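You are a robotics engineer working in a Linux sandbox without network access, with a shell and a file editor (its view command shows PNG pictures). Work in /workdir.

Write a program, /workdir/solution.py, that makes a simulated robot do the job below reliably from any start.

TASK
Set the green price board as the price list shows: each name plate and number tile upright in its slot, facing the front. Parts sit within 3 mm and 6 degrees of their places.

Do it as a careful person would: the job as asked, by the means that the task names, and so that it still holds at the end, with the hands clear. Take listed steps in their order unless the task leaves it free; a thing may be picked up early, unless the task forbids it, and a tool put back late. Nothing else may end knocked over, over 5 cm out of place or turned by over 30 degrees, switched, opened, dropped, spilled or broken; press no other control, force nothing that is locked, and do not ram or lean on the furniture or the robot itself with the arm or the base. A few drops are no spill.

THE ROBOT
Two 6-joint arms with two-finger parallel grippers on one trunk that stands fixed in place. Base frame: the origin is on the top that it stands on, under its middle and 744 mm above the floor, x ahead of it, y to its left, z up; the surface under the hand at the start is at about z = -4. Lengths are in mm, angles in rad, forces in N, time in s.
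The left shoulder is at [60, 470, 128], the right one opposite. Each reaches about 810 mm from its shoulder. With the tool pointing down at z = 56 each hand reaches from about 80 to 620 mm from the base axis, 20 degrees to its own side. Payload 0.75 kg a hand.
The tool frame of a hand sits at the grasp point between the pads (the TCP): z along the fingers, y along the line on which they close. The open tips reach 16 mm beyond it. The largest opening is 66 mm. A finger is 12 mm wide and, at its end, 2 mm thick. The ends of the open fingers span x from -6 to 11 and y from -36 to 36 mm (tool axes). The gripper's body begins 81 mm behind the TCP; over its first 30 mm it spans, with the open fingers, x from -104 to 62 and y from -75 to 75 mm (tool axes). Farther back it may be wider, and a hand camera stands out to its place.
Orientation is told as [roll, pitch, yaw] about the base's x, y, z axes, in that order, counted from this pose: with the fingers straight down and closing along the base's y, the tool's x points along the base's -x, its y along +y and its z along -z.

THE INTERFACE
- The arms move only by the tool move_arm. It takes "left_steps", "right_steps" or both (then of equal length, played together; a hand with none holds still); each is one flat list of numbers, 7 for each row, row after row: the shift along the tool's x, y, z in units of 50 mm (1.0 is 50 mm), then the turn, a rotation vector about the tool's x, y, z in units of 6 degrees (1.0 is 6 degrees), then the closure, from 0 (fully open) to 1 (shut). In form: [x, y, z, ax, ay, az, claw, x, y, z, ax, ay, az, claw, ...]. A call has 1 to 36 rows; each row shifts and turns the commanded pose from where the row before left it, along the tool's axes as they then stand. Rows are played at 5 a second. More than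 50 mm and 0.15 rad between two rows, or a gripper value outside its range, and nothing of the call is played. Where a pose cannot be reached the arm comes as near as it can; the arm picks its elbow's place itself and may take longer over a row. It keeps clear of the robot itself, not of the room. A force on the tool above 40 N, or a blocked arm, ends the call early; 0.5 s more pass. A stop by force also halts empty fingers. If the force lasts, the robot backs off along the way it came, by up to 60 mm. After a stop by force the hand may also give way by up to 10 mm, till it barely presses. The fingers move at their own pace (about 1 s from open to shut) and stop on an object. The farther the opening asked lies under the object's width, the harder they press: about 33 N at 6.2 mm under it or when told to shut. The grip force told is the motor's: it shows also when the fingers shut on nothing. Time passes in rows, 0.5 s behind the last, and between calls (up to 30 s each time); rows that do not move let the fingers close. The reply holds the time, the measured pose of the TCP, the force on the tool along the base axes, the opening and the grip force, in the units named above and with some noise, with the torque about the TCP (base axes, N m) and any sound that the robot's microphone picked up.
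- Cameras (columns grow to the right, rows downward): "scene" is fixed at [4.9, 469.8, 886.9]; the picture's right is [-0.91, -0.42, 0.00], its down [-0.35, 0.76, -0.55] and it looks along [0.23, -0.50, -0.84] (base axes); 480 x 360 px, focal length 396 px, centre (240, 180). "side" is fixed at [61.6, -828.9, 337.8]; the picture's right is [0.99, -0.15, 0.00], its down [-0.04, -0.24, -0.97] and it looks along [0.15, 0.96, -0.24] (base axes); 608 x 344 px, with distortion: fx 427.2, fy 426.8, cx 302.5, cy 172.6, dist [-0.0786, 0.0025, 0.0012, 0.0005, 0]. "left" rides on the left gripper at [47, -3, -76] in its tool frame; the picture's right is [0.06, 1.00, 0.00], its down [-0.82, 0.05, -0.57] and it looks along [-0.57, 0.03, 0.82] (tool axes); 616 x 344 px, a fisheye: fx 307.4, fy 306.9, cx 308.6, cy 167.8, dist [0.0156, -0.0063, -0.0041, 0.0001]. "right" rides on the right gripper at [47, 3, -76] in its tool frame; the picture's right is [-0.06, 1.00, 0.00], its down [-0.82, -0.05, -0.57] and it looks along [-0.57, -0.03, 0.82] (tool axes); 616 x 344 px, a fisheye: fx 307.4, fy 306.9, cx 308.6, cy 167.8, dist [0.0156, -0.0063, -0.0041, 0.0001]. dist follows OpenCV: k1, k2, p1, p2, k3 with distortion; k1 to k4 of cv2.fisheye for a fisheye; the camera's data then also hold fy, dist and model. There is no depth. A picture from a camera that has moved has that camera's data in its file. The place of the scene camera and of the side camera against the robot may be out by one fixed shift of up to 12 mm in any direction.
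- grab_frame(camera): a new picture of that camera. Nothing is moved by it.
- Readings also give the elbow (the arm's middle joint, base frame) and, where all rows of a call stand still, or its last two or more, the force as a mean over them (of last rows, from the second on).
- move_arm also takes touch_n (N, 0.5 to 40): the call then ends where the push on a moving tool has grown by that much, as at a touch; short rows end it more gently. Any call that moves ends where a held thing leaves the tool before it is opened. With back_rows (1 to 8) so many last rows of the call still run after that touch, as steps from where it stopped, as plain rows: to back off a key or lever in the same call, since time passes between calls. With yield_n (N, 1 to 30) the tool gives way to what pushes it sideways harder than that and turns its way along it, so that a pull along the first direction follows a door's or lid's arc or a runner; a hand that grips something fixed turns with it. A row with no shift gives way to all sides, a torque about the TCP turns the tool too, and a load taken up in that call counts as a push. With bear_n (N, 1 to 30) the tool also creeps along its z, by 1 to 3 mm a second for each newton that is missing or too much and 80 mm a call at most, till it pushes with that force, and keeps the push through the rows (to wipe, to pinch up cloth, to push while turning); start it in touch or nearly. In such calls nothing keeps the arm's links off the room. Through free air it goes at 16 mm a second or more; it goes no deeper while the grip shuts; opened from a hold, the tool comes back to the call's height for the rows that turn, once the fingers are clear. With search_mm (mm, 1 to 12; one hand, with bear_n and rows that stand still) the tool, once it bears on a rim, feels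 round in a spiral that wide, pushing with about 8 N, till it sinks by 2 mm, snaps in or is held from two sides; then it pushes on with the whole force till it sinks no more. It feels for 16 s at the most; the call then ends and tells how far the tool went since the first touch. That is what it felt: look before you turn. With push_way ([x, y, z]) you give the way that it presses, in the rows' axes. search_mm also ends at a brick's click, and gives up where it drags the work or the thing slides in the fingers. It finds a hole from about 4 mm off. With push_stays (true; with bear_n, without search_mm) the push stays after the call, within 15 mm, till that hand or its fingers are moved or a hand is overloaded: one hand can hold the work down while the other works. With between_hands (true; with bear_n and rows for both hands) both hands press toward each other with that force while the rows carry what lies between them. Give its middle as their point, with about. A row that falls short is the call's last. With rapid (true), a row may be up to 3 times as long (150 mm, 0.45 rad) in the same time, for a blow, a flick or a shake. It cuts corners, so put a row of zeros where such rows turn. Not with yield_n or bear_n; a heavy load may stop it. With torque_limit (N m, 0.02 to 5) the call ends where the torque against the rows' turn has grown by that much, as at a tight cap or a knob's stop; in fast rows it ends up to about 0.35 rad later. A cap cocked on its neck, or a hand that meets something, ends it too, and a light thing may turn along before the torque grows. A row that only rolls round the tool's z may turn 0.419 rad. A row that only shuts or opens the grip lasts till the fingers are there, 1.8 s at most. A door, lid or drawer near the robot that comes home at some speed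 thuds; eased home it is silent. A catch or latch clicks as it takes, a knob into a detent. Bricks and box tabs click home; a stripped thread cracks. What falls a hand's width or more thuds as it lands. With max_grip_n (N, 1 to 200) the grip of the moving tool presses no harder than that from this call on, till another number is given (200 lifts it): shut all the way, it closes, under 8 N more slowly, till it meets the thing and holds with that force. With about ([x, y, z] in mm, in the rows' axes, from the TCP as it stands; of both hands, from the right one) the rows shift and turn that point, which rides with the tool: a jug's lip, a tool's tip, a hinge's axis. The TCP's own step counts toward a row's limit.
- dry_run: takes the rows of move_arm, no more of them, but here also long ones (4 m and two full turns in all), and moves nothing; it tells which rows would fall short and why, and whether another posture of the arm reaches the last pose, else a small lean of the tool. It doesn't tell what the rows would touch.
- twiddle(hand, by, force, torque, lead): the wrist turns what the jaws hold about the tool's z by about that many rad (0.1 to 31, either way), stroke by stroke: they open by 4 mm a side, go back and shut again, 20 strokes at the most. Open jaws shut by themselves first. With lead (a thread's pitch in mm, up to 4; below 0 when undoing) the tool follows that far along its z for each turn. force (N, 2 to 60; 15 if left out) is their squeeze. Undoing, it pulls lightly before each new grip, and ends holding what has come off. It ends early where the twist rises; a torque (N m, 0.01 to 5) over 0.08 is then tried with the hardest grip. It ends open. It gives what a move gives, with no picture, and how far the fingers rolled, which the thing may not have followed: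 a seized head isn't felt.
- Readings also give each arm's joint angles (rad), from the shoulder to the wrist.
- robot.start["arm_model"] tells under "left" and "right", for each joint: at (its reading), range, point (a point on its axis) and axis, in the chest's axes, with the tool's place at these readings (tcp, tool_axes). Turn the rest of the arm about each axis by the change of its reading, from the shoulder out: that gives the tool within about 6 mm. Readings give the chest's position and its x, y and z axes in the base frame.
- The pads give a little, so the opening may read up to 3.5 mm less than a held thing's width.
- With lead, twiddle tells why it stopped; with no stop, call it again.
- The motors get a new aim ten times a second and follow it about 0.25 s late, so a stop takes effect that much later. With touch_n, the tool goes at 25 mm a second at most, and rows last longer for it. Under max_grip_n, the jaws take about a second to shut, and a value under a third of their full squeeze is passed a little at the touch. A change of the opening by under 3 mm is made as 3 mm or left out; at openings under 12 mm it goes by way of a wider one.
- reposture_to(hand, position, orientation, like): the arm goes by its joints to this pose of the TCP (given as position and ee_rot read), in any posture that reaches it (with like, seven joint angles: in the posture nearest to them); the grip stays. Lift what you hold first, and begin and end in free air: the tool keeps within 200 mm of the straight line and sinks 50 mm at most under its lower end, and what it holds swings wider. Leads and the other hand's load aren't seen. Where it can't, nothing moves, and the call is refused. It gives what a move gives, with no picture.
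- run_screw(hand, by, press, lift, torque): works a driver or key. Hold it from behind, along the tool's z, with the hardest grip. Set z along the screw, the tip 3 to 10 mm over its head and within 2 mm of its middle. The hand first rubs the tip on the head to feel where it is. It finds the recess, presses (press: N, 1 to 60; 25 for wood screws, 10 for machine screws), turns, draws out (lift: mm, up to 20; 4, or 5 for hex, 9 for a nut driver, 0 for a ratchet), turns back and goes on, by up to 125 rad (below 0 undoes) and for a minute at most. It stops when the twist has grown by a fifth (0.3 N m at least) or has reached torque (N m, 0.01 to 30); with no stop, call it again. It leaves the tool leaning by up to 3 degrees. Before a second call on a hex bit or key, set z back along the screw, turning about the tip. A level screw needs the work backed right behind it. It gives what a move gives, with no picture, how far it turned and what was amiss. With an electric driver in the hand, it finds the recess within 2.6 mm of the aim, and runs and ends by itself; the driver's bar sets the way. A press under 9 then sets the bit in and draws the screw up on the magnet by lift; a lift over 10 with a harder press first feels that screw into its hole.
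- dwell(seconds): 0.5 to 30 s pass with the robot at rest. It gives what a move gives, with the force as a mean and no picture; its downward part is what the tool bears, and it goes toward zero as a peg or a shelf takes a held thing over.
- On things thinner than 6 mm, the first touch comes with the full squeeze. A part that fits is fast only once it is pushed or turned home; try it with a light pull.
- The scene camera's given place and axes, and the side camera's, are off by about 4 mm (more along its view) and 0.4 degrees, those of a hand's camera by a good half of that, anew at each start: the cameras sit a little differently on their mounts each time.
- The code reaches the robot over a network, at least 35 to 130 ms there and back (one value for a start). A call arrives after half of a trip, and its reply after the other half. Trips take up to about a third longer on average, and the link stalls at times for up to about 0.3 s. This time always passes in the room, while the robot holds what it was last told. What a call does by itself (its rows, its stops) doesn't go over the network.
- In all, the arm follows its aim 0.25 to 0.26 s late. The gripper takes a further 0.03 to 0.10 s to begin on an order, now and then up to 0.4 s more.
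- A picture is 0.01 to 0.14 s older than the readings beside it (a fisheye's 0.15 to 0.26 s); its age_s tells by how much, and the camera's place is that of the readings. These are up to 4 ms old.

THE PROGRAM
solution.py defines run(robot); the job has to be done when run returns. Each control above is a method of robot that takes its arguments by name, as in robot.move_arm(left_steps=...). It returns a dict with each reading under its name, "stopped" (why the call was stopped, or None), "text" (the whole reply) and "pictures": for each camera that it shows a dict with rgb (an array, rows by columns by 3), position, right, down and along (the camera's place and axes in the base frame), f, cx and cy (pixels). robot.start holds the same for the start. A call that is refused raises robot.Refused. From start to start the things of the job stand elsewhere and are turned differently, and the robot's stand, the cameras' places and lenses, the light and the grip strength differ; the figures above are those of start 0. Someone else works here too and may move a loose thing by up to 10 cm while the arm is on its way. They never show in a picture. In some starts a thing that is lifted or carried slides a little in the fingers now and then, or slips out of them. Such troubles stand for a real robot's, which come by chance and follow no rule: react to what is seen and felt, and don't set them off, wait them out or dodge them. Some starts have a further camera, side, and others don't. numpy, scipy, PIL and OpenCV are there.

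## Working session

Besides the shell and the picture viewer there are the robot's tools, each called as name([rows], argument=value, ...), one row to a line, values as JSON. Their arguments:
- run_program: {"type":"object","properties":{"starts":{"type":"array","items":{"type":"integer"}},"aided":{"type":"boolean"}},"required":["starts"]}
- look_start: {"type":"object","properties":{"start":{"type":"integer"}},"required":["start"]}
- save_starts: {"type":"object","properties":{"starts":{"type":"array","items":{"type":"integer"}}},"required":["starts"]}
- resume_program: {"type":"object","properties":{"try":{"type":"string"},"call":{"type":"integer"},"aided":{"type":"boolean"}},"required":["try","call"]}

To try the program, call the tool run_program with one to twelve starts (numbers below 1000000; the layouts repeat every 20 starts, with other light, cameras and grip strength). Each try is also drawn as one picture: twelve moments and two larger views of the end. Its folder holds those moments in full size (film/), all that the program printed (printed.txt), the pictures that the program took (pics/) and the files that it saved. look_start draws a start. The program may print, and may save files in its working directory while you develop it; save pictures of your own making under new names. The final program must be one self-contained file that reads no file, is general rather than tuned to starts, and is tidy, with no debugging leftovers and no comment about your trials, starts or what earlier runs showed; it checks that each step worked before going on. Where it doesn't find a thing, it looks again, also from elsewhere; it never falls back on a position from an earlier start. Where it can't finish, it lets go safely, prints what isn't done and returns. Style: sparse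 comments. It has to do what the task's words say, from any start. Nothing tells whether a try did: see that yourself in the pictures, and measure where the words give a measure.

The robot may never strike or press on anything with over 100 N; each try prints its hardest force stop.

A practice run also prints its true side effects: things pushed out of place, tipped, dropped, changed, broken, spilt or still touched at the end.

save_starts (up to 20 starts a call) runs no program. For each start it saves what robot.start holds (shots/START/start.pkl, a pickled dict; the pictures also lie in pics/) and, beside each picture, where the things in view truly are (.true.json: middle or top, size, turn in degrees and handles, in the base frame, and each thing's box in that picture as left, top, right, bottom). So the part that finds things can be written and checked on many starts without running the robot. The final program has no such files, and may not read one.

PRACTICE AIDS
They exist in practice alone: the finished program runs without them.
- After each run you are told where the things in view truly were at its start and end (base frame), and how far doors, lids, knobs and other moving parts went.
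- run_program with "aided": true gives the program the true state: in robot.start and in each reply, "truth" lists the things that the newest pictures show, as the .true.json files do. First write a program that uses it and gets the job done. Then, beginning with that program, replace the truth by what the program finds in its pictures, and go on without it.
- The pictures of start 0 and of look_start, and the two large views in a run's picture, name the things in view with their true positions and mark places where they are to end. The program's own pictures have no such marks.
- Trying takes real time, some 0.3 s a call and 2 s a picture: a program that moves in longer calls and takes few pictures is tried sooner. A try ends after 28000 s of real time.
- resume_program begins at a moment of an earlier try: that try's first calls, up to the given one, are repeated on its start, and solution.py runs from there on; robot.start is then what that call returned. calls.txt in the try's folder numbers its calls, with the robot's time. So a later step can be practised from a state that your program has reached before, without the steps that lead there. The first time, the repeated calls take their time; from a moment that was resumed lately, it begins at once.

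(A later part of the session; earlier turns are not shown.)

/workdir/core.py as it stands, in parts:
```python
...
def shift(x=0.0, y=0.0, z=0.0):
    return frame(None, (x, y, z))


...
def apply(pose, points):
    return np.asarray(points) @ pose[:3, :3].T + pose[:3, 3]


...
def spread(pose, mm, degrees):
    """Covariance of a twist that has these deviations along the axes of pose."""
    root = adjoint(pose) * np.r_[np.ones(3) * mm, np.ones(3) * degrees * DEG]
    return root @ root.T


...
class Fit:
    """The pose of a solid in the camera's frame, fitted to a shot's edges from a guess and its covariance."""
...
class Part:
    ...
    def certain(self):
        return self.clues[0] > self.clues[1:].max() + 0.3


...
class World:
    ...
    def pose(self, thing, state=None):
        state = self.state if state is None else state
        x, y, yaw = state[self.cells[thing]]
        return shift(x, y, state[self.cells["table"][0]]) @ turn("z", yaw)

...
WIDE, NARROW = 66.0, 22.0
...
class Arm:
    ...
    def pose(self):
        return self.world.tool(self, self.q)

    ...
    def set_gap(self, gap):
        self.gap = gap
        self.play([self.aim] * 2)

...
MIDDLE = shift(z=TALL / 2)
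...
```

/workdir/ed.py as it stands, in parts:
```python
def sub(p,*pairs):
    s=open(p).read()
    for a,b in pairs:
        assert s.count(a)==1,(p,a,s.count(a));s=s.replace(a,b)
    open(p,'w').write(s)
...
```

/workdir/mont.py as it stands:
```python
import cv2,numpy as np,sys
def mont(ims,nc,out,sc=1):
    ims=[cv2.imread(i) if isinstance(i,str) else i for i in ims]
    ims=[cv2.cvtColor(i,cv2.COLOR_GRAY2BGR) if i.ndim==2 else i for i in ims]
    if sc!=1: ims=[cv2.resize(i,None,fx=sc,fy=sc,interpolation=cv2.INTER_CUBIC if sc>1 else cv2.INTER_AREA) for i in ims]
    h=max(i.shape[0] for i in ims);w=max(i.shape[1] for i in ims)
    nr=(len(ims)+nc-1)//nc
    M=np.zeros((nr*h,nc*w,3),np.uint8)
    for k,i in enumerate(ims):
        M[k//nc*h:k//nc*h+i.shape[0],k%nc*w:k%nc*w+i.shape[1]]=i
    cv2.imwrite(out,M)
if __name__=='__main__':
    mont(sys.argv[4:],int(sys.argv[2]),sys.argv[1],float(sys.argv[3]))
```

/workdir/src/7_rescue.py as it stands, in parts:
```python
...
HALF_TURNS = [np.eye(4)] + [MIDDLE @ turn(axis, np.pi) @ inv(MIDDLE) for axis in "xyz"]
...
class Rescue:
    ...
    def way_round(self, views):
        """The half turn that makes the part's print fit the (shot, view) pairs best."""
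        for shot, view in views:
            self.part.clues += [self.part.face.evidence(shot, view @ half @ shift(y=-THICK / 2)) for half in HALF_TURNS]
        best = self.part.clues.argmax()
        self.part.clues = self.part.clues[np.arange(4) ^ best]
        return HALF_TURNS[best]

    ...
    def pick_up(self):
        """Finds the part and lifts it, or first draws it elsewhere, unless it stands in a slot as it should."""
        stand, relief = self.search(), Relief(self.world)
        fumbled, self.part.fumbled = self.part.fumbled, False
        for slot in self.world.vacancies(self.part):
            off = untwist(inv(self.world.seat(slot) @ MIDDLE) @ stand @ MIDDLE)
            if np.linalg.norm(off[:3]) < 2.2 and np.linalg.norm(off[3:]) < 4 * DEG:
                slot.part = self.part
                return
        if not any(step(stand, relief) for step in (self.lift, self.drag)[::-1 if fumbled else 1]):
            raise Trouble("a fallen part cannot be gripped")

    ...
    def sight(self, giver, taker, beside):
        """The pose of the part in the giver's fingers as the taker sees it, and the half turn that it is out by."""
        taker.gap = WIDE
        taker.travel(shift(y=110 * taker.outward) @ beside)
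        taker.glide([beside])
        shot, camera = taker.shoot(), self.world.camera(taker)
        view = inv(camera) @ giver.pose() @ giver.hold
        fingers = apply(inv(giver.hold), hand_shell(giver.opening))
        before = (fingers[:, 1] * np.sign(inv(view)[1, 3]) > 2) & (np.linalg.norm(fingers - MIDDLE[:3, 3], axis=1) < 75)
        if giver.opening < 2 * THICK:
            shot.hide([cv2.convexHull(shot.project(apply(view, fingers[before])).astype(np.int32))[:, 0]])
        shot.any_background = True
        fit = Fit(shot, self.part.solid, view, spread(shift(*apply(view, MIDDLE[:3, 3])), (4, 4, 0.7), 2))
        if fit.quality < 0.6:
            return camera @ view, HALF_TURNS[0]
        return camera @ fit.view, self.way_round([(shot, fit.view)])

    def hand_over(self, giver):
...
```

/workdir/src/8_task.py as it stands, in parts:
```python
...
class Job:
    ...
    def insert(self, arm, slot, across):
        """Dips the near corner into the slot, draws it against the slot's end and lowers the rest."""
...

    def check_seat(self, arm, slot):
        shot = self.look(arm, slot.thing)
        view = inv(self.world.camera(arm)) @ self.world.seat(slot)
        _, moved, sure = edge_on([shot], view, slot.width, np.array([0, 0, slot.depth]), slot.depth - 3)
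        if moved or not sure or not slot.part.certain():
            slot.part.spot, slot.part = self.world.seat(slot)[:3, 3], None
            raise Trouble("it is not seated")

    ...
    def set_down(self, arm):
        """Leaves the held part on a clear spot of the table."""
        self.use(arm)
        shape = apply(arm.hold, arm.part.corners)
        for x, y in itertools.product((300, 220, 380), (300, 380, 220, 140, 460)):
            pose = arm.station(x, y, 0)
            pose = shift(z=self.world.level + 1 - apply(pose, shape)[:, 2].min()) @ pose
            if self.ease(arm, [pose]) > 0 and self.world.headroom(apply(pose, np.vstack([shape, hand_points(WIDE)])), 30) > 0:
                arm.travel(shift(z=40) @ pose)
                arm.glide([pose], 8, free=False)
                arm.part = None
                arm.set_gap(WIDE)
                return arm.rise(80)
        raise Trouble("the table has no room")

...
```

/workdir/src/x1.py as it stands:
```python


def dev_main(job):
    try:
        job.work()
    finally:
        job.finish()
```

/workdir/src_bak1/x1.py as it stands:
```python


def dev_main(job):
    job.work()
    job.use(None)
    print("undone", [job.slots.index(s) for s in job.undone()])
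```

```bash
cd /workdir && cat src/1_geometry.py src/2_vision.py
```

```text
"""Sets the price board from the price list, guided by the two hand cameras.

Poses are 4x4 matrices in mm. The frame of a thing or part has its origin under
its middle, x to the right as seen from the front, y to the back and z up.
"""
import collections
import contextlib
import functools
import itertools

import cv2
import numpy as np
from scipy import ndimage
from scipy.optimize import linear_sum_assignment
from scipy.spatial import cKDTree
from scipy.spatial.transform import Rotation

DEG = np.pi / 180
TILE, PLATE, THICK, TALL = 34.0, 130.0, 6.0, 52.0


class Trouble(Exception):
    """A step did not work."""


# ---------------------------------------------------------------- geometry

def frame(rotation=None, place=(0, 0, 0)):
    pose = np.eye(4)
    if rotation is not None:
        pose[:3, :3] = rotation
    pose[:3, 3] = place
    return pose


def shift(x=0.0, y=0.0, z=0.0):
    return frame(None, (x, y, z))


def turn(axis, angle):
    i, j = {"x": (1, 2), "y": (2, 0), "z": (0, 1)}[axis]
    pose = np.eye(4)
    pose[i, i] = pose[j, j] = np.cos(angle)
    pose[j, i] = np.sin(angle)
    pose[i, j] = -pose[j, i]
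    return pose


def inv(pose):
    return frame(pose[:3, :3].T, -pose[:3, :3].T @ pose[:3, 3])


def apply(pose, points):
    return np.asarray(points) @ pose[:3, :3].T + pose[:3, 3]


def twist(v):
    return frame(cv2.Rodrigues(np.array(v[3:], float))[0], v[:3])


def untwist(pose):
    return np.r_[pose[:3, 3], Rotation.from_matrix(pose[:3, :3]).as_rotvec()]


def adjoint(pose):
    r = pose[:3, :3]
    return np.block([[r, np.cross(np.eye(3), pose[:3, 3]) @ r], [np.zeros((3, 3)), r]])


def spread(pose, mm, degrees):
    """Covariance of a twist that has these deviations along the axes of pose."""
    root = adjoint(pose) * np.r_[np.ones(3) * mm, np.ones(3) * degrees * DEG]
    return root @ root.T


def unit(v):
    return v / (np.linalg.norm(v, axis=-1, keepdims=True) + 1e-12)


def corners(x, y, z):
    return np.array(list(itertools.product(x, y, z)), float)


class Chain:
    """Kinematics of one arm: waist, shoulder, elbow and a three-joint wrist."""

    def __init__(self, model, chest):
        points = np.array(model["point"], float)
        upper = points[3] - points[1]
        self.sign = np.sign(model["axis"][0][2])
        self.shoulder = points[1] + chest
        self.upper = np.linalg.norm(upper)
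        self.fore = np.linalg.norm(points[5] - points[3])
        self.hand = np.linalg.norm(np.array(model["tcp"]) - points[5])
        waist = self.sign * model["at"][0]
        self.crank = np.arctan2(upper[:2] @ [np.cos(waist), np.sin(waist)], upper[2]) - model["at"][1]
        self.limits = np.delete(np.array(model["range"], float), 2, axis=0)
        # Keep away from the stretched elbow and the straight wrist.
        self.limits[2, 0], self.limits[4, 0] = self.crank + 0.12, 0.12

    def forward(self, q):
        waist = turn("z", self.sign * q[0])
        fore = waist @ turn("y", q[1] + q[2])
        pose = fore @ turn("z", self.sign * q[3]) @ turn("y", q[4]) @ turn("z", self.sign * q[5])
        pose[:3, 3] = (self.shoulder + self.upper * (waist @ turn("y", q[1] + self.crank))[:3, 2]
                       + self.fore * fore[:3, 2] + self.hand * pose[:3, 2])
        return pose

    def inverse(self, pose):
        d = pose[:3, 3] - self.hand * pose[:3, 2] - self.shoulder
        far, a, b = np.linalg.norm(d), self.upper, self.fore
        waist, line = np.arctan2(d[1], d[0]), np.arctan2(np.hypot(d[0], d[1]), d[2])
        upper = line - np.arccos(np.clip((a * a + far * far - b * b) / (2 * a * far), -1, 1))
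        fore = line + np.arccos(np.clip((b * b + far * far - a * a) / (2 * b * far), -1, 1))
        w = (turn("z", waist) @ turn("y", fore)).T @ pose
        return np.array([self.sign * waist, upper - self.crank, fore - upper + self.crank,
                         self.sign * np.arctan2(w[1, 2], w[0, 2]), np.arccos(np.clip(w[2, 2], -1, 1)),
                         self.sign * np.arctan2(w[2, 1], -w[2, 0])])

    def leeway(self, q):
        return min((q - self.limits[:, 0]).min(), (self.limits[:, 1] - q).min())

    def load(self, q):
        """Rough gravity torque on each joint, N m."""
        s, c = np.sin(q[1] + q[2]), np.cos(q[1] + q[2])
        elbow = 3.4 * s + 0.55 * (s * np.cos(q[4]) + c * np.cos(q[3]) * np.sin(q[4]))
        return np.array([0, elbow + 6.6 * np.sin(q[1] + self.crank), elbow,
                         -0.55 * s * np.sin(q[3]) * np.sin(q[4]),
                         0.55 * (c * np.sin(q[4]) + s * np.cos(q[3]) * np.cos(q[4])), 0])


# ---------------------------------------------------------------- pictures

WOOD, GREEN, HOLE, GREY, WHITE = range(5)
# Typical colour of an upright and of a level face of each material.
SHADES = np.array([(215, 170, 120), (215, 170, 120), (22, 42, 26), (60, 105, 75), (20, 30, 22), (20, 30, 22),
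                   (65, 60, 58), (110, 108, 112), (120, 110, 98), (240, 232, 215)], float)
# Outline of a shut finger as its camera sees it: inner edge, tip, back, knuckle.
FINGER = np.array([(-34.0, 9.0, -74.4), (-24.66, 6.35, -49.05), (-1.4, -0.23, 14.15), (8.83, 0.01, 15.21),
                   (17.84, 24.61, -34.68), (26.5, 25.3, -46.2), (26.9, 26.5, -52.0), (24.4, 27.0, -57.4),
                   (18.6, 27.9, -59.9), (3.0, 28.0, -72.0)])
RANDOM = np.random.default_rng(0)


class Shot:
    """A picture of a hand's fisheye camera."""

    def __init__(self, picture):
        self.rgb = np.asarray(picture["rgb"], np.float32)
        self.linear = ((self.rgb + 8) / 255) ** 2.2
        self.focal = np.array([picture["f"], picture.get("fy", picture["f"])])
        self.centre = np.array([picture["cx"], picture["cy"]]) - 0.5
        self.bend = np.r_[np.array(picture["dist"], float)[::-1], 1.0]
        axes = np.column_stack([picture["right"], picture["down"], picture["along"]])
        self.told_pose = frame(Rotation.from_matrix(axes).as_matrix(), picture["position"])
        v, u = np.indices(self.rgb.shape[:2])
        self.mask = (np.hypot(u - self.centre[0], v - self.centre[1]) < 1.07 * self.focal[0]).astype(np.uint8)
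        self.hide([])
        self.far, self.any_background = np.full_like(self.room, 2000), False

    def project(self, points):
        r = np.hypot(points[..., 0], points[..., 1]) + 1e-9
        angle = np.minimum(np.arctan2(r, points[..., 2]), 1.5)
        return points[..., :2] * (angle * np.polyval(self.bend, angle ** 2) / r)[..., None] * self.focal + self.centre

    def rays(self, uv):
        xy = (uv - self.centre) / self.focal
        angle = r = np.linalg.norm(xy, axis=-1, keepdims=True) + 1e-9
        for _ in range(4):
            angle = r / np.polyval(self.bend, angle ** 2)
        return np.concatenate([xy / r * np.sin(angle), np.cos(angle)], -1)

    @staticmethod
    def sample(image, uv):
        return cv2.remap(image, uv.astype(np.float32), None, cv2.INTER_LINEAR)

    def hide(self, polygons):
        """Masks the polygons; self.room is each pixel's distance from what is masked."""
        for polygon in polygons:
            cv2.fillPoly(self.mask, [np.round(polygon).astype(np.int32)], 0)
        self.room = cv2.distanceTransform(np.pad(self.mask, 1), cv2.DIST_L2, 3)[1:-1, 1:-1].copy()

    def shows(self, points):
        uv = self.project(points)
        return (self.sample(self.room, uv) > 3) & (np.linalg.norm(points, axis=-1) < self.sample(self.far, uv) + 2)

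    def hull(self, view, box):
        """The polygon that a box (x0, x1, y0, y1, z0, z1) covers."""
        points = corners(*(np.linspace(box[k], box[k + 1], 5) for k in (0, 2, 4)))
        return cv2.convexHull(np.round(self.project(apply(view, points))).astype(np.int32))[:, 0]

    def hide_fingers(self, mount, opening):
        outline = np.linspace(FINGER[:-1], FINGER[1:], 6, axis=1).reshape(-1, 3) + [0, opening / 2, 0]
        sides = [self.project(apply(inv(mount), outline * [1, s, 1])) for s in (-1, 1)]
        self.hide([np.vstack([uv, uv[[-1, 0]] + [0, 999]]) for uv in sides])

    def normals(self, points, ways):
        """Pixels of edge points, the edges' normals there and their pixels per mm."""
        uv = self.project(points)
        along = (self.project(points + 0.1 * ways) - uv) * 10
        return uv, unit(along)[:, ::-1] * [1, -1], np.linalg.norm(along, axis=1)

    def jacobian(self, points, normal):
        uv = self.project(points)
        move = np.stack([((self.project(points + 0.01 * e) - uv) * normal).sum(1) * 100 for e in np.eye(3)], 1)
        return np.hstack([move, np.cross(points, move)])

    def slopes(self, uv, normal, contrast, reach):
        """Relative change of colour towards contrast, at each pixel along the normals."""
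        grid = uv[:, None] + np.arange(-reach - 3, reach + 4.0)[:, None] * normal[:, None]
        along = (normal[:, ::-1] * [1, -1])[:, None]
        line = sum(self.sample(self.linear, grid + k * along) for k in (-1.5, 0, 1.5))
        level = ndimage.gaussian_filter1d(line, 7.0, axis=1, mode="reflect") * 2.2 + 1e-3
        slope = ndimage.gaussian_filter1d(line, 1.0, axis=1, order=1, mode="nearest") / level
        change = np.linalg.norm(slope, axis=2) if self.any_background else (slope * contrast[:, None]).sum(2)
        return (change * (self.sample(self.room, grid) > 3.5))[:, 3:-3]


def strongest(slopes, floor=0.04):
    """Offset of the best edge in each row, and whether there is one."""
    reach = slopes.shape[1] // 2
    offsets = np.arange(1 - reach, reach)
    a, b, c = slopes[:, :-2], slopes[:, 1:-1], slopes[:, 2:]
    peak = (b > a) & (b >= c) & (b > floor) & (a * c != 0)
    score = peak * np.minimum(b, 0.25) * np.exp(-2.0 * (offsets / reach) ** 2)
    at = np.arange(len(slopes)), score.argmax(1)
    a, b, c = a[at], b[at], c[at]
    return offsets[at[1]] + np.clip(0.5 * (a - c) / (a - 2 * b + c - 1e-9), -1, 1), score[at] > 0


def fit_mount(told, shots):
    """The camera's pose on its hand, from the fingers' outlines in (shot, opening) pairs."""
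    spans = [(1, 0.05, 0.95, 24), (2, 0.25, 0.75, 6), (3, 0.12, 0.82, 18)]
    points = np.vstack([FINGER[k] + np.linspace(a, b, n)[:, None] * (FINGER[k + 1] - FINGER[k]) for k, a, b, n in spans])
    ways = np.vstack([np.tile(unit(FINGER[k + 1] - FINGER[k]), (n, 1)) for k, _, _, n in spans])
    prior = 0.3 * np.linalg.inv(spread(np.eye(4), 1.8, 0.17))
    mount = told
    for reach in (28, 20, 14, 9, 6, 4):
        found = []
        for (shot, opening), side in itertools.product(shots, (-1, 1)):
            seen = apply(inv(mount), (points + [0, opening / 2, 0]) * [1, side, 1])
            uv, normal, _ = shot.normals(seen, side * ways * [1, side, 1] @ mount[:3, :3])
            slopes = shot.slopes(uv, normal, np.full((len(uv), 3), 0.58), reach)
            found.append((shot.jacobian(seen, normal), *strongest(slopes, 0.1)))
        jac, off, ok = map(np.concatenate, zip(*found))
        step = np.zeros(6)
        for k in range(8):
            weight = ok / (1 + ((off - jac @ step) / max(0.7, reach / (1 + k))) ** 2) ** 2
            step = np.linalg.solve(jac.T * weight @ jac + prior,
                                   jac.T @ (weight * off) - prior @ untwist(inv(mount) @ told))
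        mount = mount @ inv(twist(step))
    return mount, np.mean(ok & (abs(off - jac @ step) < 1))


class Solid:
    """A shape made of boxes (x0, x1, y0, y1, z0, z1, material), with points along its edges."""

    def __init__(self, boxes, pitch=3.0):
        boxes = np.array(boxes, float)
        self.low, self.high, self.material = boxes[:, 0:6:2], boxes[:, 1:6:2], boxes[:, 6].astype(int)
        self.pitch = pitch
        points, axes, owners = [], [], []
        for box, size in enumerate(self.high - self.low):
            for axis, corner in itertools.product(range(3), itertools.product((0.0, 1.0), repeat=2)):
                n = int(round(size[axis] / pitch))
                if n and (size[2] > 1.5 or corner[1]):
                    share = np.insert(np.tile(corner, (n, 1)), axis, (np.arange(n) + 0.5) / n, axis=1)
                    points.append(self.low[box] + share * size)
                    axes += [axis] * n
                    owners += [box] * n
        self.points, self.axis, self.owner = np.vstack(points), np.array(axes), np.array(owners)
        # A slot looks dark from part way down its bevel.
        self.marks = self.points - np.outer(self.material[self.owner] == HOLE, [0, 0, 0.5])

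    def cast(self, view, rays):
        """Distance to the first hit of each camera ray, and the shade there."""
        origin, scale = inv(view)[:3, 3], 1 / (rays @ view[:3, :3] + 1e-12)[:, None]
        a, b = (self.low - origin) * scale, (self.high - origin) * scale
        entries = np.minimum(a, b)
        near = entries.max(2)
        near[(near > np.maximum(a, b).min(2)) | (near < 0)] = np.inf
        at = np.arange(len(rays)), near.argmin(1)
        return near[at], np.where(np.isfinite(near[at]), 2 * self.material[at[1]] + (entries[at].argmax(1) == 2), 0)


def first_hits(solids, rays):
    """Distance and shade of the nearest of the (solid, view) pairs along each ray."""
    far, shade = map(np.array, zip(*(solid.cast(view, rays) for solid, view in solids)))
    return far.min(0), shade[far.argmin(0), np.arange(len(rays))]


class Edges:
    """The edge points of a solid that should show in a shot, among other (solid, relative pose) pairs."""

    def __init__(self, shot, solid, view, others=()):
        solids = [(solid, view)] + [(other, view @ pose) for other, pose in others]
        points = apply(view, solid.points)
        index = np.flatnonzero(shot.sample(shot.room, shot.project(points)[None])[0] > 6)
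        index = index[first_hits(solids, points[index])[0] > 0.997]
        uv, normal, scale = shot.normals(points[index], view[:3, :3].T[solid.axis[index]])
        shade = [first_hits(solids, shot.rays(uv + k * normal))[1] for k in (2.5, 0.15, -0.15, -2.5)]
        contrast = np.log((SHADES[shade[0]] + 25) / (SHADES[shade[3]] + 25))
        # Wood may lie in shadow, so against anything about as bright only its hue counts.
        light = contrast.mean(1, keepdims=True)
        by_hue = (np.minimum(shade[0], shade[3]) == 0)[:, None] & (abs(light) < 0.5)
        strength = np.linalg.norm(np.where(by_hue, contrast, light / 1.7), axis=1)
        keep = (strength > 0.45) & (shade[0] == shade[1]) & (shade[2] == shade[3])
        contrast = np.where(by_hue, 2 * unit(contrast - light), unit(contrast))
        self.index, self.normal, self.contrast = index[keep], normal[keep], contrast[keep]
        self.weight = np.minimum(1, scale[keep] * solid.pitch / 4)
        self.marks = solid.marks[self.index]
        bevel = (solid.material[solid.owner[self.index]] == HOLE) * shot.focal[0] / np.linalg.norm(points[self.index], axis=1)
        self.slack = np.hypot(1.5, 1.3 * bevel)
        self.uv = shot.project(apply(view, self.marks))


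class Fit:
    """The pose of a solid in the camera's frame, fitted to a shot's edges from a guess and its covariance."""

    def __init__(self, shot, solid, guess, doubt, others=(), least=30):
        self.shot, self.solid, self.others, self.least = shot, solid, others, least
        self.view, self.quality, self.support, self.info = guess, 0.0, 0.0, np.zeros((6, 6))
        if self.search(doubt) and self.search(doubt / 6):
            self.refine(guess, np.linalg.inv(doubt))

    def look(self):
        self.edges = Edges(self.shot, self.solid, self.view, self.others)
        return len(self.edges.index) >= self.least

    def search(self, doubt):
        if not self.look():
            return False
        e = self.edges
        some = RANDOM.permutation(len(e.index))[:400]
        root = np.linalg.cholesky(doubt)
        jac = self.shot.jacobian(apply(self.view, e.marks[some]), e.normal[some]) @ root
        scatter = np.percentile(np.linalg.norm(jac, axis=1), 70)
        reach = int(np.clip(3 * scatter, 8, 70))
        slopes = np.clip(self.shot.slopes(e.uv[some], e.normal[some], e.contrast[some], reach) / 0.2, -0.3, 1)
        weight = e.weight[some] / e.weight[some].sum()
        tries = np.vstack([np.zeros(6), RANDOM.normal(size=(1500, 6))])
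        for blur in np.geomspace(max(scatter / 3, 1.5), 1, 5):
            soft = ndimage.maximum_filter1d(slopes, 2 * int(blur) - 1, axis=1)
            soft = ndimage.gaussian_filter1d(soft, 0.7 * blur, axis=1)
            soft[:, [0, -1]] = 0
            at = np.clip(np.rint(tries @ jac.T).astype(int) + reach, 0, 2 * reach)
            best = tries[np.argsort(0.003 * (tries ** 2).sum(1) - soft[np.arange(len(jac)), at] @ weight)[:50]]
            stride = np.linalg.cholesky(np.linalg.inv(jac.T @ jac / len(jac) / (0.4 * blur) ** 2 + 4 * np.eye(6)))
            tries = np.vstack([best, np.repeat(best, 29, axis=0) + RANDOM.normal(size=(1450, 6)) @ stride.T])
        self.view = twist(root @ best[0]) @ self.view
        return True

    def refine(self, guess, prior):
        for reach in (6, 4, 4):
            if not self.look():
                return
            e = self.edges
            off, ok = strongest(self.shot.slopes(e.uv, e.normal, e.contrast, reach))
            target = e.uv + off[:, None] * e.normal
            for k in range(6):
                points = apply(self.view, e.marks)
                jac = self.shot.jacobian(points, e.normal)
                miss = ((target - self.shot.project(points)) * e.normal).sum(1)
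                weight = e.weight * ok / (1 + (miss / max(0.9, reach / (2 + k))) ** 2) ** 2
                self.info = jac.T * weight @ jac
                pull = jac.T @ (weight * miss) - prior @ untwist(self.view @ inv(guess))
                self.view = twist(np.linalg.solve(self.info + prior, pull)) @ self.view
        self.agree = ok & (abs(miss) < e.slack)
        self.support = e.weight @ self.agree
        # Long edges say nothing about a shift along them, so the cross edges are judged apart.
        long = self.solid.axis[e.index] == 0
        self.quality = min((e.weight @ (self.agree & group) + 6) / (e.weight @ group + 8) for group in (long, ~long))


def cross_lines(shots, uv):
    """Along a strip sampled every quarter pixel: how clearly a line crosses it in all the shots, and its redness."""
    strengths, hues = [], []
    for shot in shots:
        line = shot.sample(shot.linear, uv).mean(0) + 0.002
        level = ndimage.gaussian_filter1d(line, 14, 0) + 0.01
        slope, bend = (4 ** order * ndimage.gaussian_filter1d(line, 4, 0, order, truncate=6) / level for order in (1, 2))
        strengths.append(np.maximum(np.hypot(slope.mean(1), 2.5 * slope.std(1)), -2 * bend.mean(1)))
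        hues.append(ndimage.gaussian_filter1d(np.log(line[:, 0] / line[:, 1]), 4))
    inside = ndimage.minimum_filter1d((uv[0, :, 1] > 0) & (uv[0, :, 1] < len(shots[0].rgb) - 1), 25)
    return inside * (0.9 * np.min(strengths, 0) + 0.1 * np.max(strengths, 0)), np.min(hues, 0)


def edge_on(shots, view, width, pivot, sunk=0.0):
    """How a part that is seen edge on has moved from its view, within its own plane.

    Its outline has three bends: the near foot, which may be hidden once it is sunk in a slot, and both ends of
    the top. Returns the move, whether it is more than the error of the view, and whether the bends were seen.
    """
    eye, focal = inv(view)[:3, 3] * [1, 0, 1], shots[0].focal[0]
    near = np.sign(eye[0])
    bends = np.array([(1, 0, sunk), (1, 0, TALL), (-1, 0, TALL)]) * [near * width / 2, 1, 1]

    def slid(x, z, angle):
        return shift(x, 0, z) @ shift(*pivot) @ turn("y", angle * DEG) @ shift(*-pivot)

    def bearings(points):
        return np.arctan2(near * (eye - points)[:, 0], (eye - points)[:, 2]) * focal

    expected, outline = bearings(bends), np.linspace(bends[:-1], bends[1:], 20, axis=1).reshape(-1, 3)
    sweep = np.arange(expected.min() - 120, expected.max() + 120, 0.25)
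    far = np.interp(sweep, np.minimum.accumulate(bearings(outline)[::-1])[::-1], np.linalg.norm(outline - eye, axis=1))
    spine = eye - far[:, None] * np.c_[near * np.sin(sweep / focal), 0 * sweep, np.cos(sweep / focal)]
    strip = shots[0].project(apply(view, spine + corners([0], np.linspace(-1.5, 1.5, 11), [0])[:, None]))
    strength, hue = cross_lines(shots, strip)
    green = np.cumsum(hue < np.percentile(hue[(sweep > expected[1]) & (sweep < expected[2])], 70) - 0.4)
    peaks = (strength > 0.045) & (strength == ndimage.maximum_filter1d(strength, 29))
    places, worth = sweep[peaks], 7 * np.tanh((strength[peaks] - 0.035) / 0.1)

    best = None
    options = [[-1, *[k for k in np.argsort(abs(places - at))[:6] if abs(places[k] - at) < 100]] for at in expected]
    for moved, *choice in itertools.product((False, True), *options):
        seen = np.array(choice) >= 0
        chosen = np.array(choice)[seen]
        if (np.diff(chosen) > 0).all() and not (moved and sunk and seen[0]):
            move, sigma = np.zeros(3), (3.0, 6.0, 9.0) if moved else (0.9, 0.9, 0.8)
            for _ in range(1 + 2 * moved):
                at, *nudged = (bearings(apply(slid(*(move + step) * sigma), bends)) for step in 0.01 * np.eye(4, 3, -1))
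                jac = 100 * (nudged - at).T
                step = np.linalg.solve(jac[seen].T @ jac[seen] + 0.4 * np.eye(3),
                                       jac[seen].T @ (places[chosen] - at[seen]) - 0.4 * move)
                move, at = move + step, at + jac @ step
            span = at[int(sunk > 0):2].min() + 2, at[2] - 2
            within = (places > span[0]) & (places < span[1]) & (abs(places - at[1]) > 4)
            cost = (move @ move + ((places[chosen] - at[seen]) ** 2).sum() / 0.4) / 2 + 4.5 * moved
            cost += worth[within].sum() - worth[chosen].sum() + 0.2 * np.ptp(np.interp(span, sweep, green))
            if best is None or cost < best[0]:
                near_seen = seen[:2].any() if at[0] > at[1] - 8 else seen[int(sunk > 0):2].all()
                best = cost, slid(*move * sigma), moved, near_seen and seen[2]
    return best[1:]


def tints(shot):
    """Log red to green, log green to blue and log brightness, with the wooden top as the standard."""
    logs = np.log(cv2.GaussianBlur(shot.rgb, (0, 0), 1.2) + 4)
    warm, yellow, light = logs[..., 0] - logs[..., 1], logs[..., 1] - logs[..., 2], logs[..., 1]
    wood = (shot.room > 0) & (warm > 0.1) & (warm < 0.45) & (yellow > 0.22) & (light > 4.4)
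    top = [np.median(v[wood]) for v in (warm, yellow, light)] if wood.sum() > 2000 else (0.23, 0.34, 5.1)
    return warm - top[0] + 0.23, yellow - top[1] + 0.34, light - top[2]


def stands(places, level):
    """Rotations (to multiply row vectors with) and origins of places (x, y, yaw) on the table."""
    turns = Rotation.from_euler("z", places[:, 2:]).as_matrix().transpose(0, 2, 1)
    return turns, np.c_[places[:, :2], np.full(len(places), level)][:, None]


def climb(score, tries, count, strides):
    """The best places (x, y, yaw), well apart, by a random search about the tries."""
    for stride in (*strides, 0.0):
        best = []
        for place in tries[np.argsort(-score(tries))]:
            if all(np.hypot(*(place - other)[:2]) > 45 or np.cos(place[2] - other[2]) < 0.85 for other in best):
                best.append(place)
                if len(best) == count:
                    break
        tries = np.repeat(best, 100, axis=0)
        tries = np.vstack([best, tries + RANDOM.normal(size=tries.shape) * [16, 16, 0.16] * stride])
    return best


def ground(shot, camera, uv, height):
    """Where the pixels' rays come down to the height, and whether that is over the table."""
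    rays = shot.rays(uv) @ camera[:3, :3].T
    spots = camera[:2, 3] + rays[:, :2] * ((height - camera[2, 3]) / np.minimum(rays[:, 2], -1e-3))[:, None]
    return spots, (spots[:, 0] > 0) & (spots[:, 0] < 850) & (abs(spots[:, 1]) < 580)


def rough_places(shot, free, camera, solid, level):
    """Places on the table at which the solid covers free pixels of its own colour."""
    warm, yellow, light = tints(shot)
    material = solid.material[0]
    if material == GREEN:
        odds = np.where(warm < -0.12, 1.0, np.where(light < -1.1, 0.0, -1.0))
    else:
        odds = np.where((warm > -0.12) & (warm + yellow < 0.36) & (light > -1.35), light < -0.12, -1.0)
    odds = (odds * free).astype(np.float32)
    uv = np.argwhere(cv2.blur(odds, (9, 9)) > 0.5)[:, ::-1]
    spots, on_table = ground(shot, camera, uv, level + solid.high[:, 2].max() / 2)
    spots = spots[on_table]
    if len(spots) < 300:
        return []
    size = solid.high - solid.low
    faces = [(box, axis, end) for box in range(len(size)) for axis in range(3) for end in (0, 1)]
    areas = np.array([np.prod(size[box]) / size[box, axis] * (axis < 2 or end) * (solid.material[box] == material)
                      for box, axis, end in faces])
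    box, axis, end = np.array(faces)[RANDOM.choice(len(faces), 300, p=areas / areas.sum())].T
    share = RANDOM.random((len(box), 3))
    share[np.arange(len(box)), axis] = end
    points, normals = solid.low[box] + share * size[box], np.eye(3)[axis] * (2 * end - 1)[:, None]
    probe = (points + 0.5 * normals)[:, None]
    outer = ~((probe > solid.low) & (probe < solid.high)).all(2).any(1)

    def cover(tries):
        turns, origins = stands(tries, level)
        sight = points[outer] @ turns + origins - camera[:3, 3]
        area = np.maximum(0, -(sight * (normals[outer] @ turns)).sum(2)) / np.linalg.norm(sight, axis=2) ** 3
        return (area * shot.sample(odds, shot.project(sight @ camera[:3, :3]))).sum(1)

    tries = np.c_[spots[RANDOM.integers(len(spots), size=2500)] + RANDOM.normal(0, 30, (2500, 2)),
                  RANDOM.uniform(-np.pi, np.pi, 2500)]
    return climb(cover, tries, 8, (1.0, 0.6, 0.3))


# The price list: its sheet on the easel, its lines from the bottom up, and the middles of "$" and the digits.
SHEET = shift(y=-100) @ turn("x", -30 * DEG)
LINES, FIGURES = (52.7, 132.5, 212.3), (65, 96, 144, 175)


def find_sheet(shot, free, camera, level):
    """The place of the price list, known by its red prices under a green heading."""
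    warm = tints(shot)[0]
    tint = (np.clip((warm - 0.3) / 0.5, 0, 1) - np.clip(-(warm + 0.03) / 0.25, 0, 1)) * free
    tint = cv2.GaussianBlur(tint.astype(np.float32), (0, 0), 2)
    figures = corners(FIGURES, [0], LINES)
    points = np.vstack([corners(np.arange(30, 208, 7), [0], np.arange(18, 250, 8)),
                        corners(np.arange(-200, 201, 25), [0], np.arange(250, 325, 7))])
    points += RANDOM.uniform(-3, 3, points.shape) * [1, 0, 1]
    inside = (abs(points[:, None] - figures) < [13.5, 1, 19.5]).all(2)
    pattern = 0.6 * inside.any(1) - 0.6 * (abs(points[:, 2] - 285) < 22)

    def seen(tries):
        turns, origins = stands(tries, level)
        return shot.sample(tint, shot.project(apply(inv(camera), apply(SHEET, points) @ turns + origins)))

    uv = np.argwhere(tint > 0.3)[:, ::-1]
    if len(uv) < 200:
        return None
    guess = apply(SHEET, figures)[RANDOM.integers(len(figures), size=3000)]
    spots, on_table = ground(shot, camera, uv[RANDOM.integers(len(uv), size=3000)], level + guess[:, 2])
    if on_table.sum() < 100:
        return None
    yaws = np.arctan2(*(spots - camera[:2, 3]).T[::-1]) - np.pi / 2 + RANDOM.uniform(-1, 1, 3000)
    tries = np.c_[spots - Rotation.from_euler("z", yaws[:, None]).apply(guess)[:, :2], yaws][on_table]
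    place = climb(lambda t: -((seen(t) - pattern) ** 2).sum(1), tries, 4, (0.8, 0.5, 0.3, 0.2, 0.1, 0.05))[0]
    found = seen(place[None])[0]
    if (found @ inside > 0.2 * inside.sum(0)).sum() >= 10 and abs(found[pattern == 0]).mean() < 0.1:
        return place
    return None
```

```bash
cd /workdir && cat sg.py ed.py build.py; sed -n 1,80p rp.py
```

```text
from rp import *
import re
def wire(im,sh,view,part,col,sc=1,off=(0,0)):
    c=part.corners
    for a in range(8):
        for b in range(a):
            if (c[a]!=c[b]).sum()==1:
                uv=sh.project(apply(view,np.linspace(c[a],c[b],8)))-off
                cv2.polylines(im,[np.round(((uv+.5)*sc-.5)*8).astype(np.int32)],False,col,1,cv2.LINE_AA,3)
def cases(pat):
    for d in sorted(glob.glob('/workdir/runs/'+pat)):
        ii=[int(re.match(r'\[(\d+)',l)[1]) for l in open(d+'/notes.txt') if '] sight' in l]
        if ii:
            L=load(d.split('/')[-1])
            for i in ii: yield d[-11:],L,i
if __name__=='__main__':
    ims=[]
    for r,L,i in cases(sys.argv[1]):
        w,arms=state(L,i);t=arms[L[i][1]['camera']];g=[a for a in arms.values() if a is not t][0]
        if g.part.width>50 and len(sys.argv)<3: continue
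        sh=Shot(picture(L[i]));sh.hide_fingers(t.mount,t.opening)
        t.travel=t.glide=lambda *a:None;t.shoot=lambda:sh
        j=R();j.world=w;re_=Rescue(j,g.part,None);re_.way_round=lambda v:None
        v0=inv(w.camera(t))@g.pose()@g.hold
        v=inv(w.camera(t))@re_.sight(g,t,np.eye(4))[0]
        u=np.round(sh.project(apply(v0,[0,0,26])));off=u-[99.5,89.5]
        im=cv2.getRectSubPix((255*(sh.rgb[...,::-1]/255)**.8).astype(np.uint8),(200,180),tuple(map(float,u)))
        wire(im,sh,v,g.part,(0,255,0),1,off);cv2.putText(im,f'{r[-2:]}:{i}',(2,12),0,.4,(0,255,255));ims.append(im)
    mont(ims,8,'v/m.png',1)
def sub(p,*pairs):
    s=open(p).read()
    for a,b in pairs:
        assert s.count(a)==1,(p,a,s.count(a));s=s.replace(a,b)
    open(p,'w').write(s)
def cut(p,a,b,new):
    s=open(p).read();i=s.index(a);j=s.index(b,i+1) if b else len(s);open(p,'w').write(s[:i]+new+s[j:])
import glob,sys
core=''.join(open(f).read() for f in sorted(glob.glob('/workdir/src/[0-9]*.py'))).rstrip()+'\n'
open('/workdir/core.py','w').write(core)
if len(sys.argv)>1:
    extra='' if sys.argv[1]=='final' else open('/workdir/src/dev.py').read()+''.join(open(f).read() for f in sys.argv[2:])
    open('/workdir/solution.py','w').write(core+extra)
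"""Replay helpers: L=load('005_start0'); w,a,sh=scene(L,i)"""
import pickle,glob,sys,cv2,numpy as np
from core import *
import core
from mont import mont
np.set_printoptions(suppress=True,precision=2,linewidth=170)
class R: Refused=KeyError
def load(name):
    d=glob.glob(f'/workdir/runs/{name}')[0]
    L=pickle.load(open(d+'/log.pkl','rb'))
    fs=[f for f in sorted(glob.glob(d+'/pics/*.png'),key=lambda f:int(f.split('/')[-1].split('_')[0])) if '/000_' not in f]
    for e,f in zip([e for e in L if e[0]=='grab_frame'],fs): e[2]['file']=f
    return L
def pics(L): return [i for i,e in enumerate(L) if e[0]=='grab_frame']
def picture(e):
    p=dict(e[2]['pictures'][e[1]['camera']]);p['rgb']=cv2.imread(e[2]['file'])[...,::-1];return p
def state(L,i):
    st=L[i][3];w=World();w.state=st['x'].copy();w.doubt=None if st['P'] is None else st['P'].copy()
    for t in w.things+[w.sheet]:
        if t.name in st['cells']: w.cells[t]=st['cells'][t.name];t.found=True
        for s,f in zip(t.slots+t.rests,st['filled'].get(t.name,[])): s.part=Part(f) if f else None
    r=R();r.start=L[0][2];arms={}
    for h,d in st['arms'].items():
        a=Arm(r,h,w);a.__dict__.update(d);a.part=Part(d['part']) if d['part'] else None;arms[h]=a
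    return w,arms
def scene(L,i):
    w,arms=state(L,i);a=arms[L[i][1]['camera']]
    sh=Shot(picture(L[i]));sh.hide_fingers(a.mount,a.opening)
    prev=[j for j in pics(L) if j<i and L[j][1]['camera']==a.side]
    w.drift(a,abs(a.q-L[prev[-1]][3]['arms'][a.side]['q']).sum() if prev else 9)
    return w,a,sh
def draw(sh,fits,sc=2,gain=1):
    im=cv2.resize((255*(sh.rgb[...,::-1]/255)**(1/gain)).astype(np.uint8),None,fx=sc,fy=sc,interpolation=cv2.INTER_CUBIC)
    for f in fits:
        if f is None or not hasattr(f,'agree') or len(f.agree)!=len(f.edges.marks): continue
        for p,ok in zip(sh.project(apply(f.view,f.edges.marks)),f.agree):
            cv2.circle(im,tuple(np.round(((p+.5)*sc-.5)*8).astype(int)),8,(0,255,0) if ok else (0,0,255),-1,cv2.LINE_AA,3)
    return im
def truth(L,i):
    tr={}
    for e in L[:i+1]:
        for t in e[2].get('truth') or []: tr[t['name']]=t
    return tr
def rawfit(w,a,sh,t):
    view,jac=w.expect(a,t);return Fit(sh,t.solid(),view,2*jac@w.doubt@jac.T,w.around(w.pose(t),t))
def tpose(t): return shift(*t['centre'])@turn('z',t['yaw']*DEG)@shift(z=-t['size'][2]/2)
def nearest(L,i,c):
    tr=[t for t in L[i][2]['truth'] if t['name'].endswith((' tile','name plate'))]
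    return min(tr,key=lambda t:np.linalg.norm(np.array(t['centre'])-c)) if tr else None
```

```bash
cd /workdir && cat > /tmp/e.py <<'EOF'
import sys; sys.path.insert(0,'/workdir')
from ed import *
sub('src/7_rescue.py',
('''        fit = Fit(shot, self.part.solid, view, spread(shift(*apply(view, MIDDLE[:3, 3])), (4, 4, 0.7), 2))
        if fit.quality < 0.6:
            return camera @ view, HALF_TURNS[0]
        return camera @ fit.view, self.way_round([(shot, fit.view)])
''','''        doubt = spread(shift(*apply(view, MIDDLE[:3, 3])), (4, 4, 0.7), 2)
        for slide in (0, 6, 12):
            fit = Fit(shot, self.part.solid, view, doubt + spread(view @ MIDDLE, (slide, 0, slide), (0, slide / 2, 0)))
            if fit.quality > 0.6 + slide / 100:
                return camera @ fit.view, self.way_round([(shot, fit.view)])
        return camera @ view, HALF_TURNS[0]
'''),
('''                slot.part = self.part
                return
''','''                slot.part, self.part.spot = self.part, None
                return
'''))
sub('src/8_task.py',
('''    def check_seat(self, arm, slot):
''','''    def check_seat(self, arm, slot):
        """A part that doesn't look seated, or that had fallen, is left to be looked at from all round."""
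'''),
('''not sure or not slot.part.certain():''','''not sure or slot.part.spot is not None:'''),
('''                arm.part = None
                arm.set_gap(WIDE)''','''                arm.part.spot, arm.part = pose[:3, 3], None
                arm.set_gap(WIDE)'''))
EOF
python3 /tmp/e.py && python3 build.py && python3 sg.py '023_start5[01]' all
```

```text
(no output)
```

View /workdir/v/m.png

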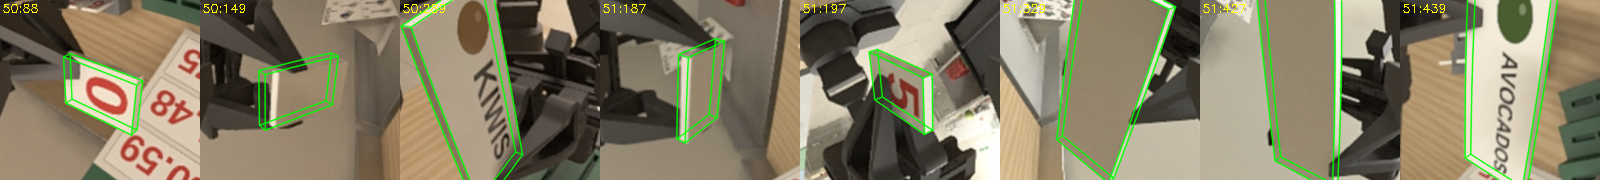

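```bash
cd /workdir && python3 build.py dev src/x1.py
```

```text
(no output)
```

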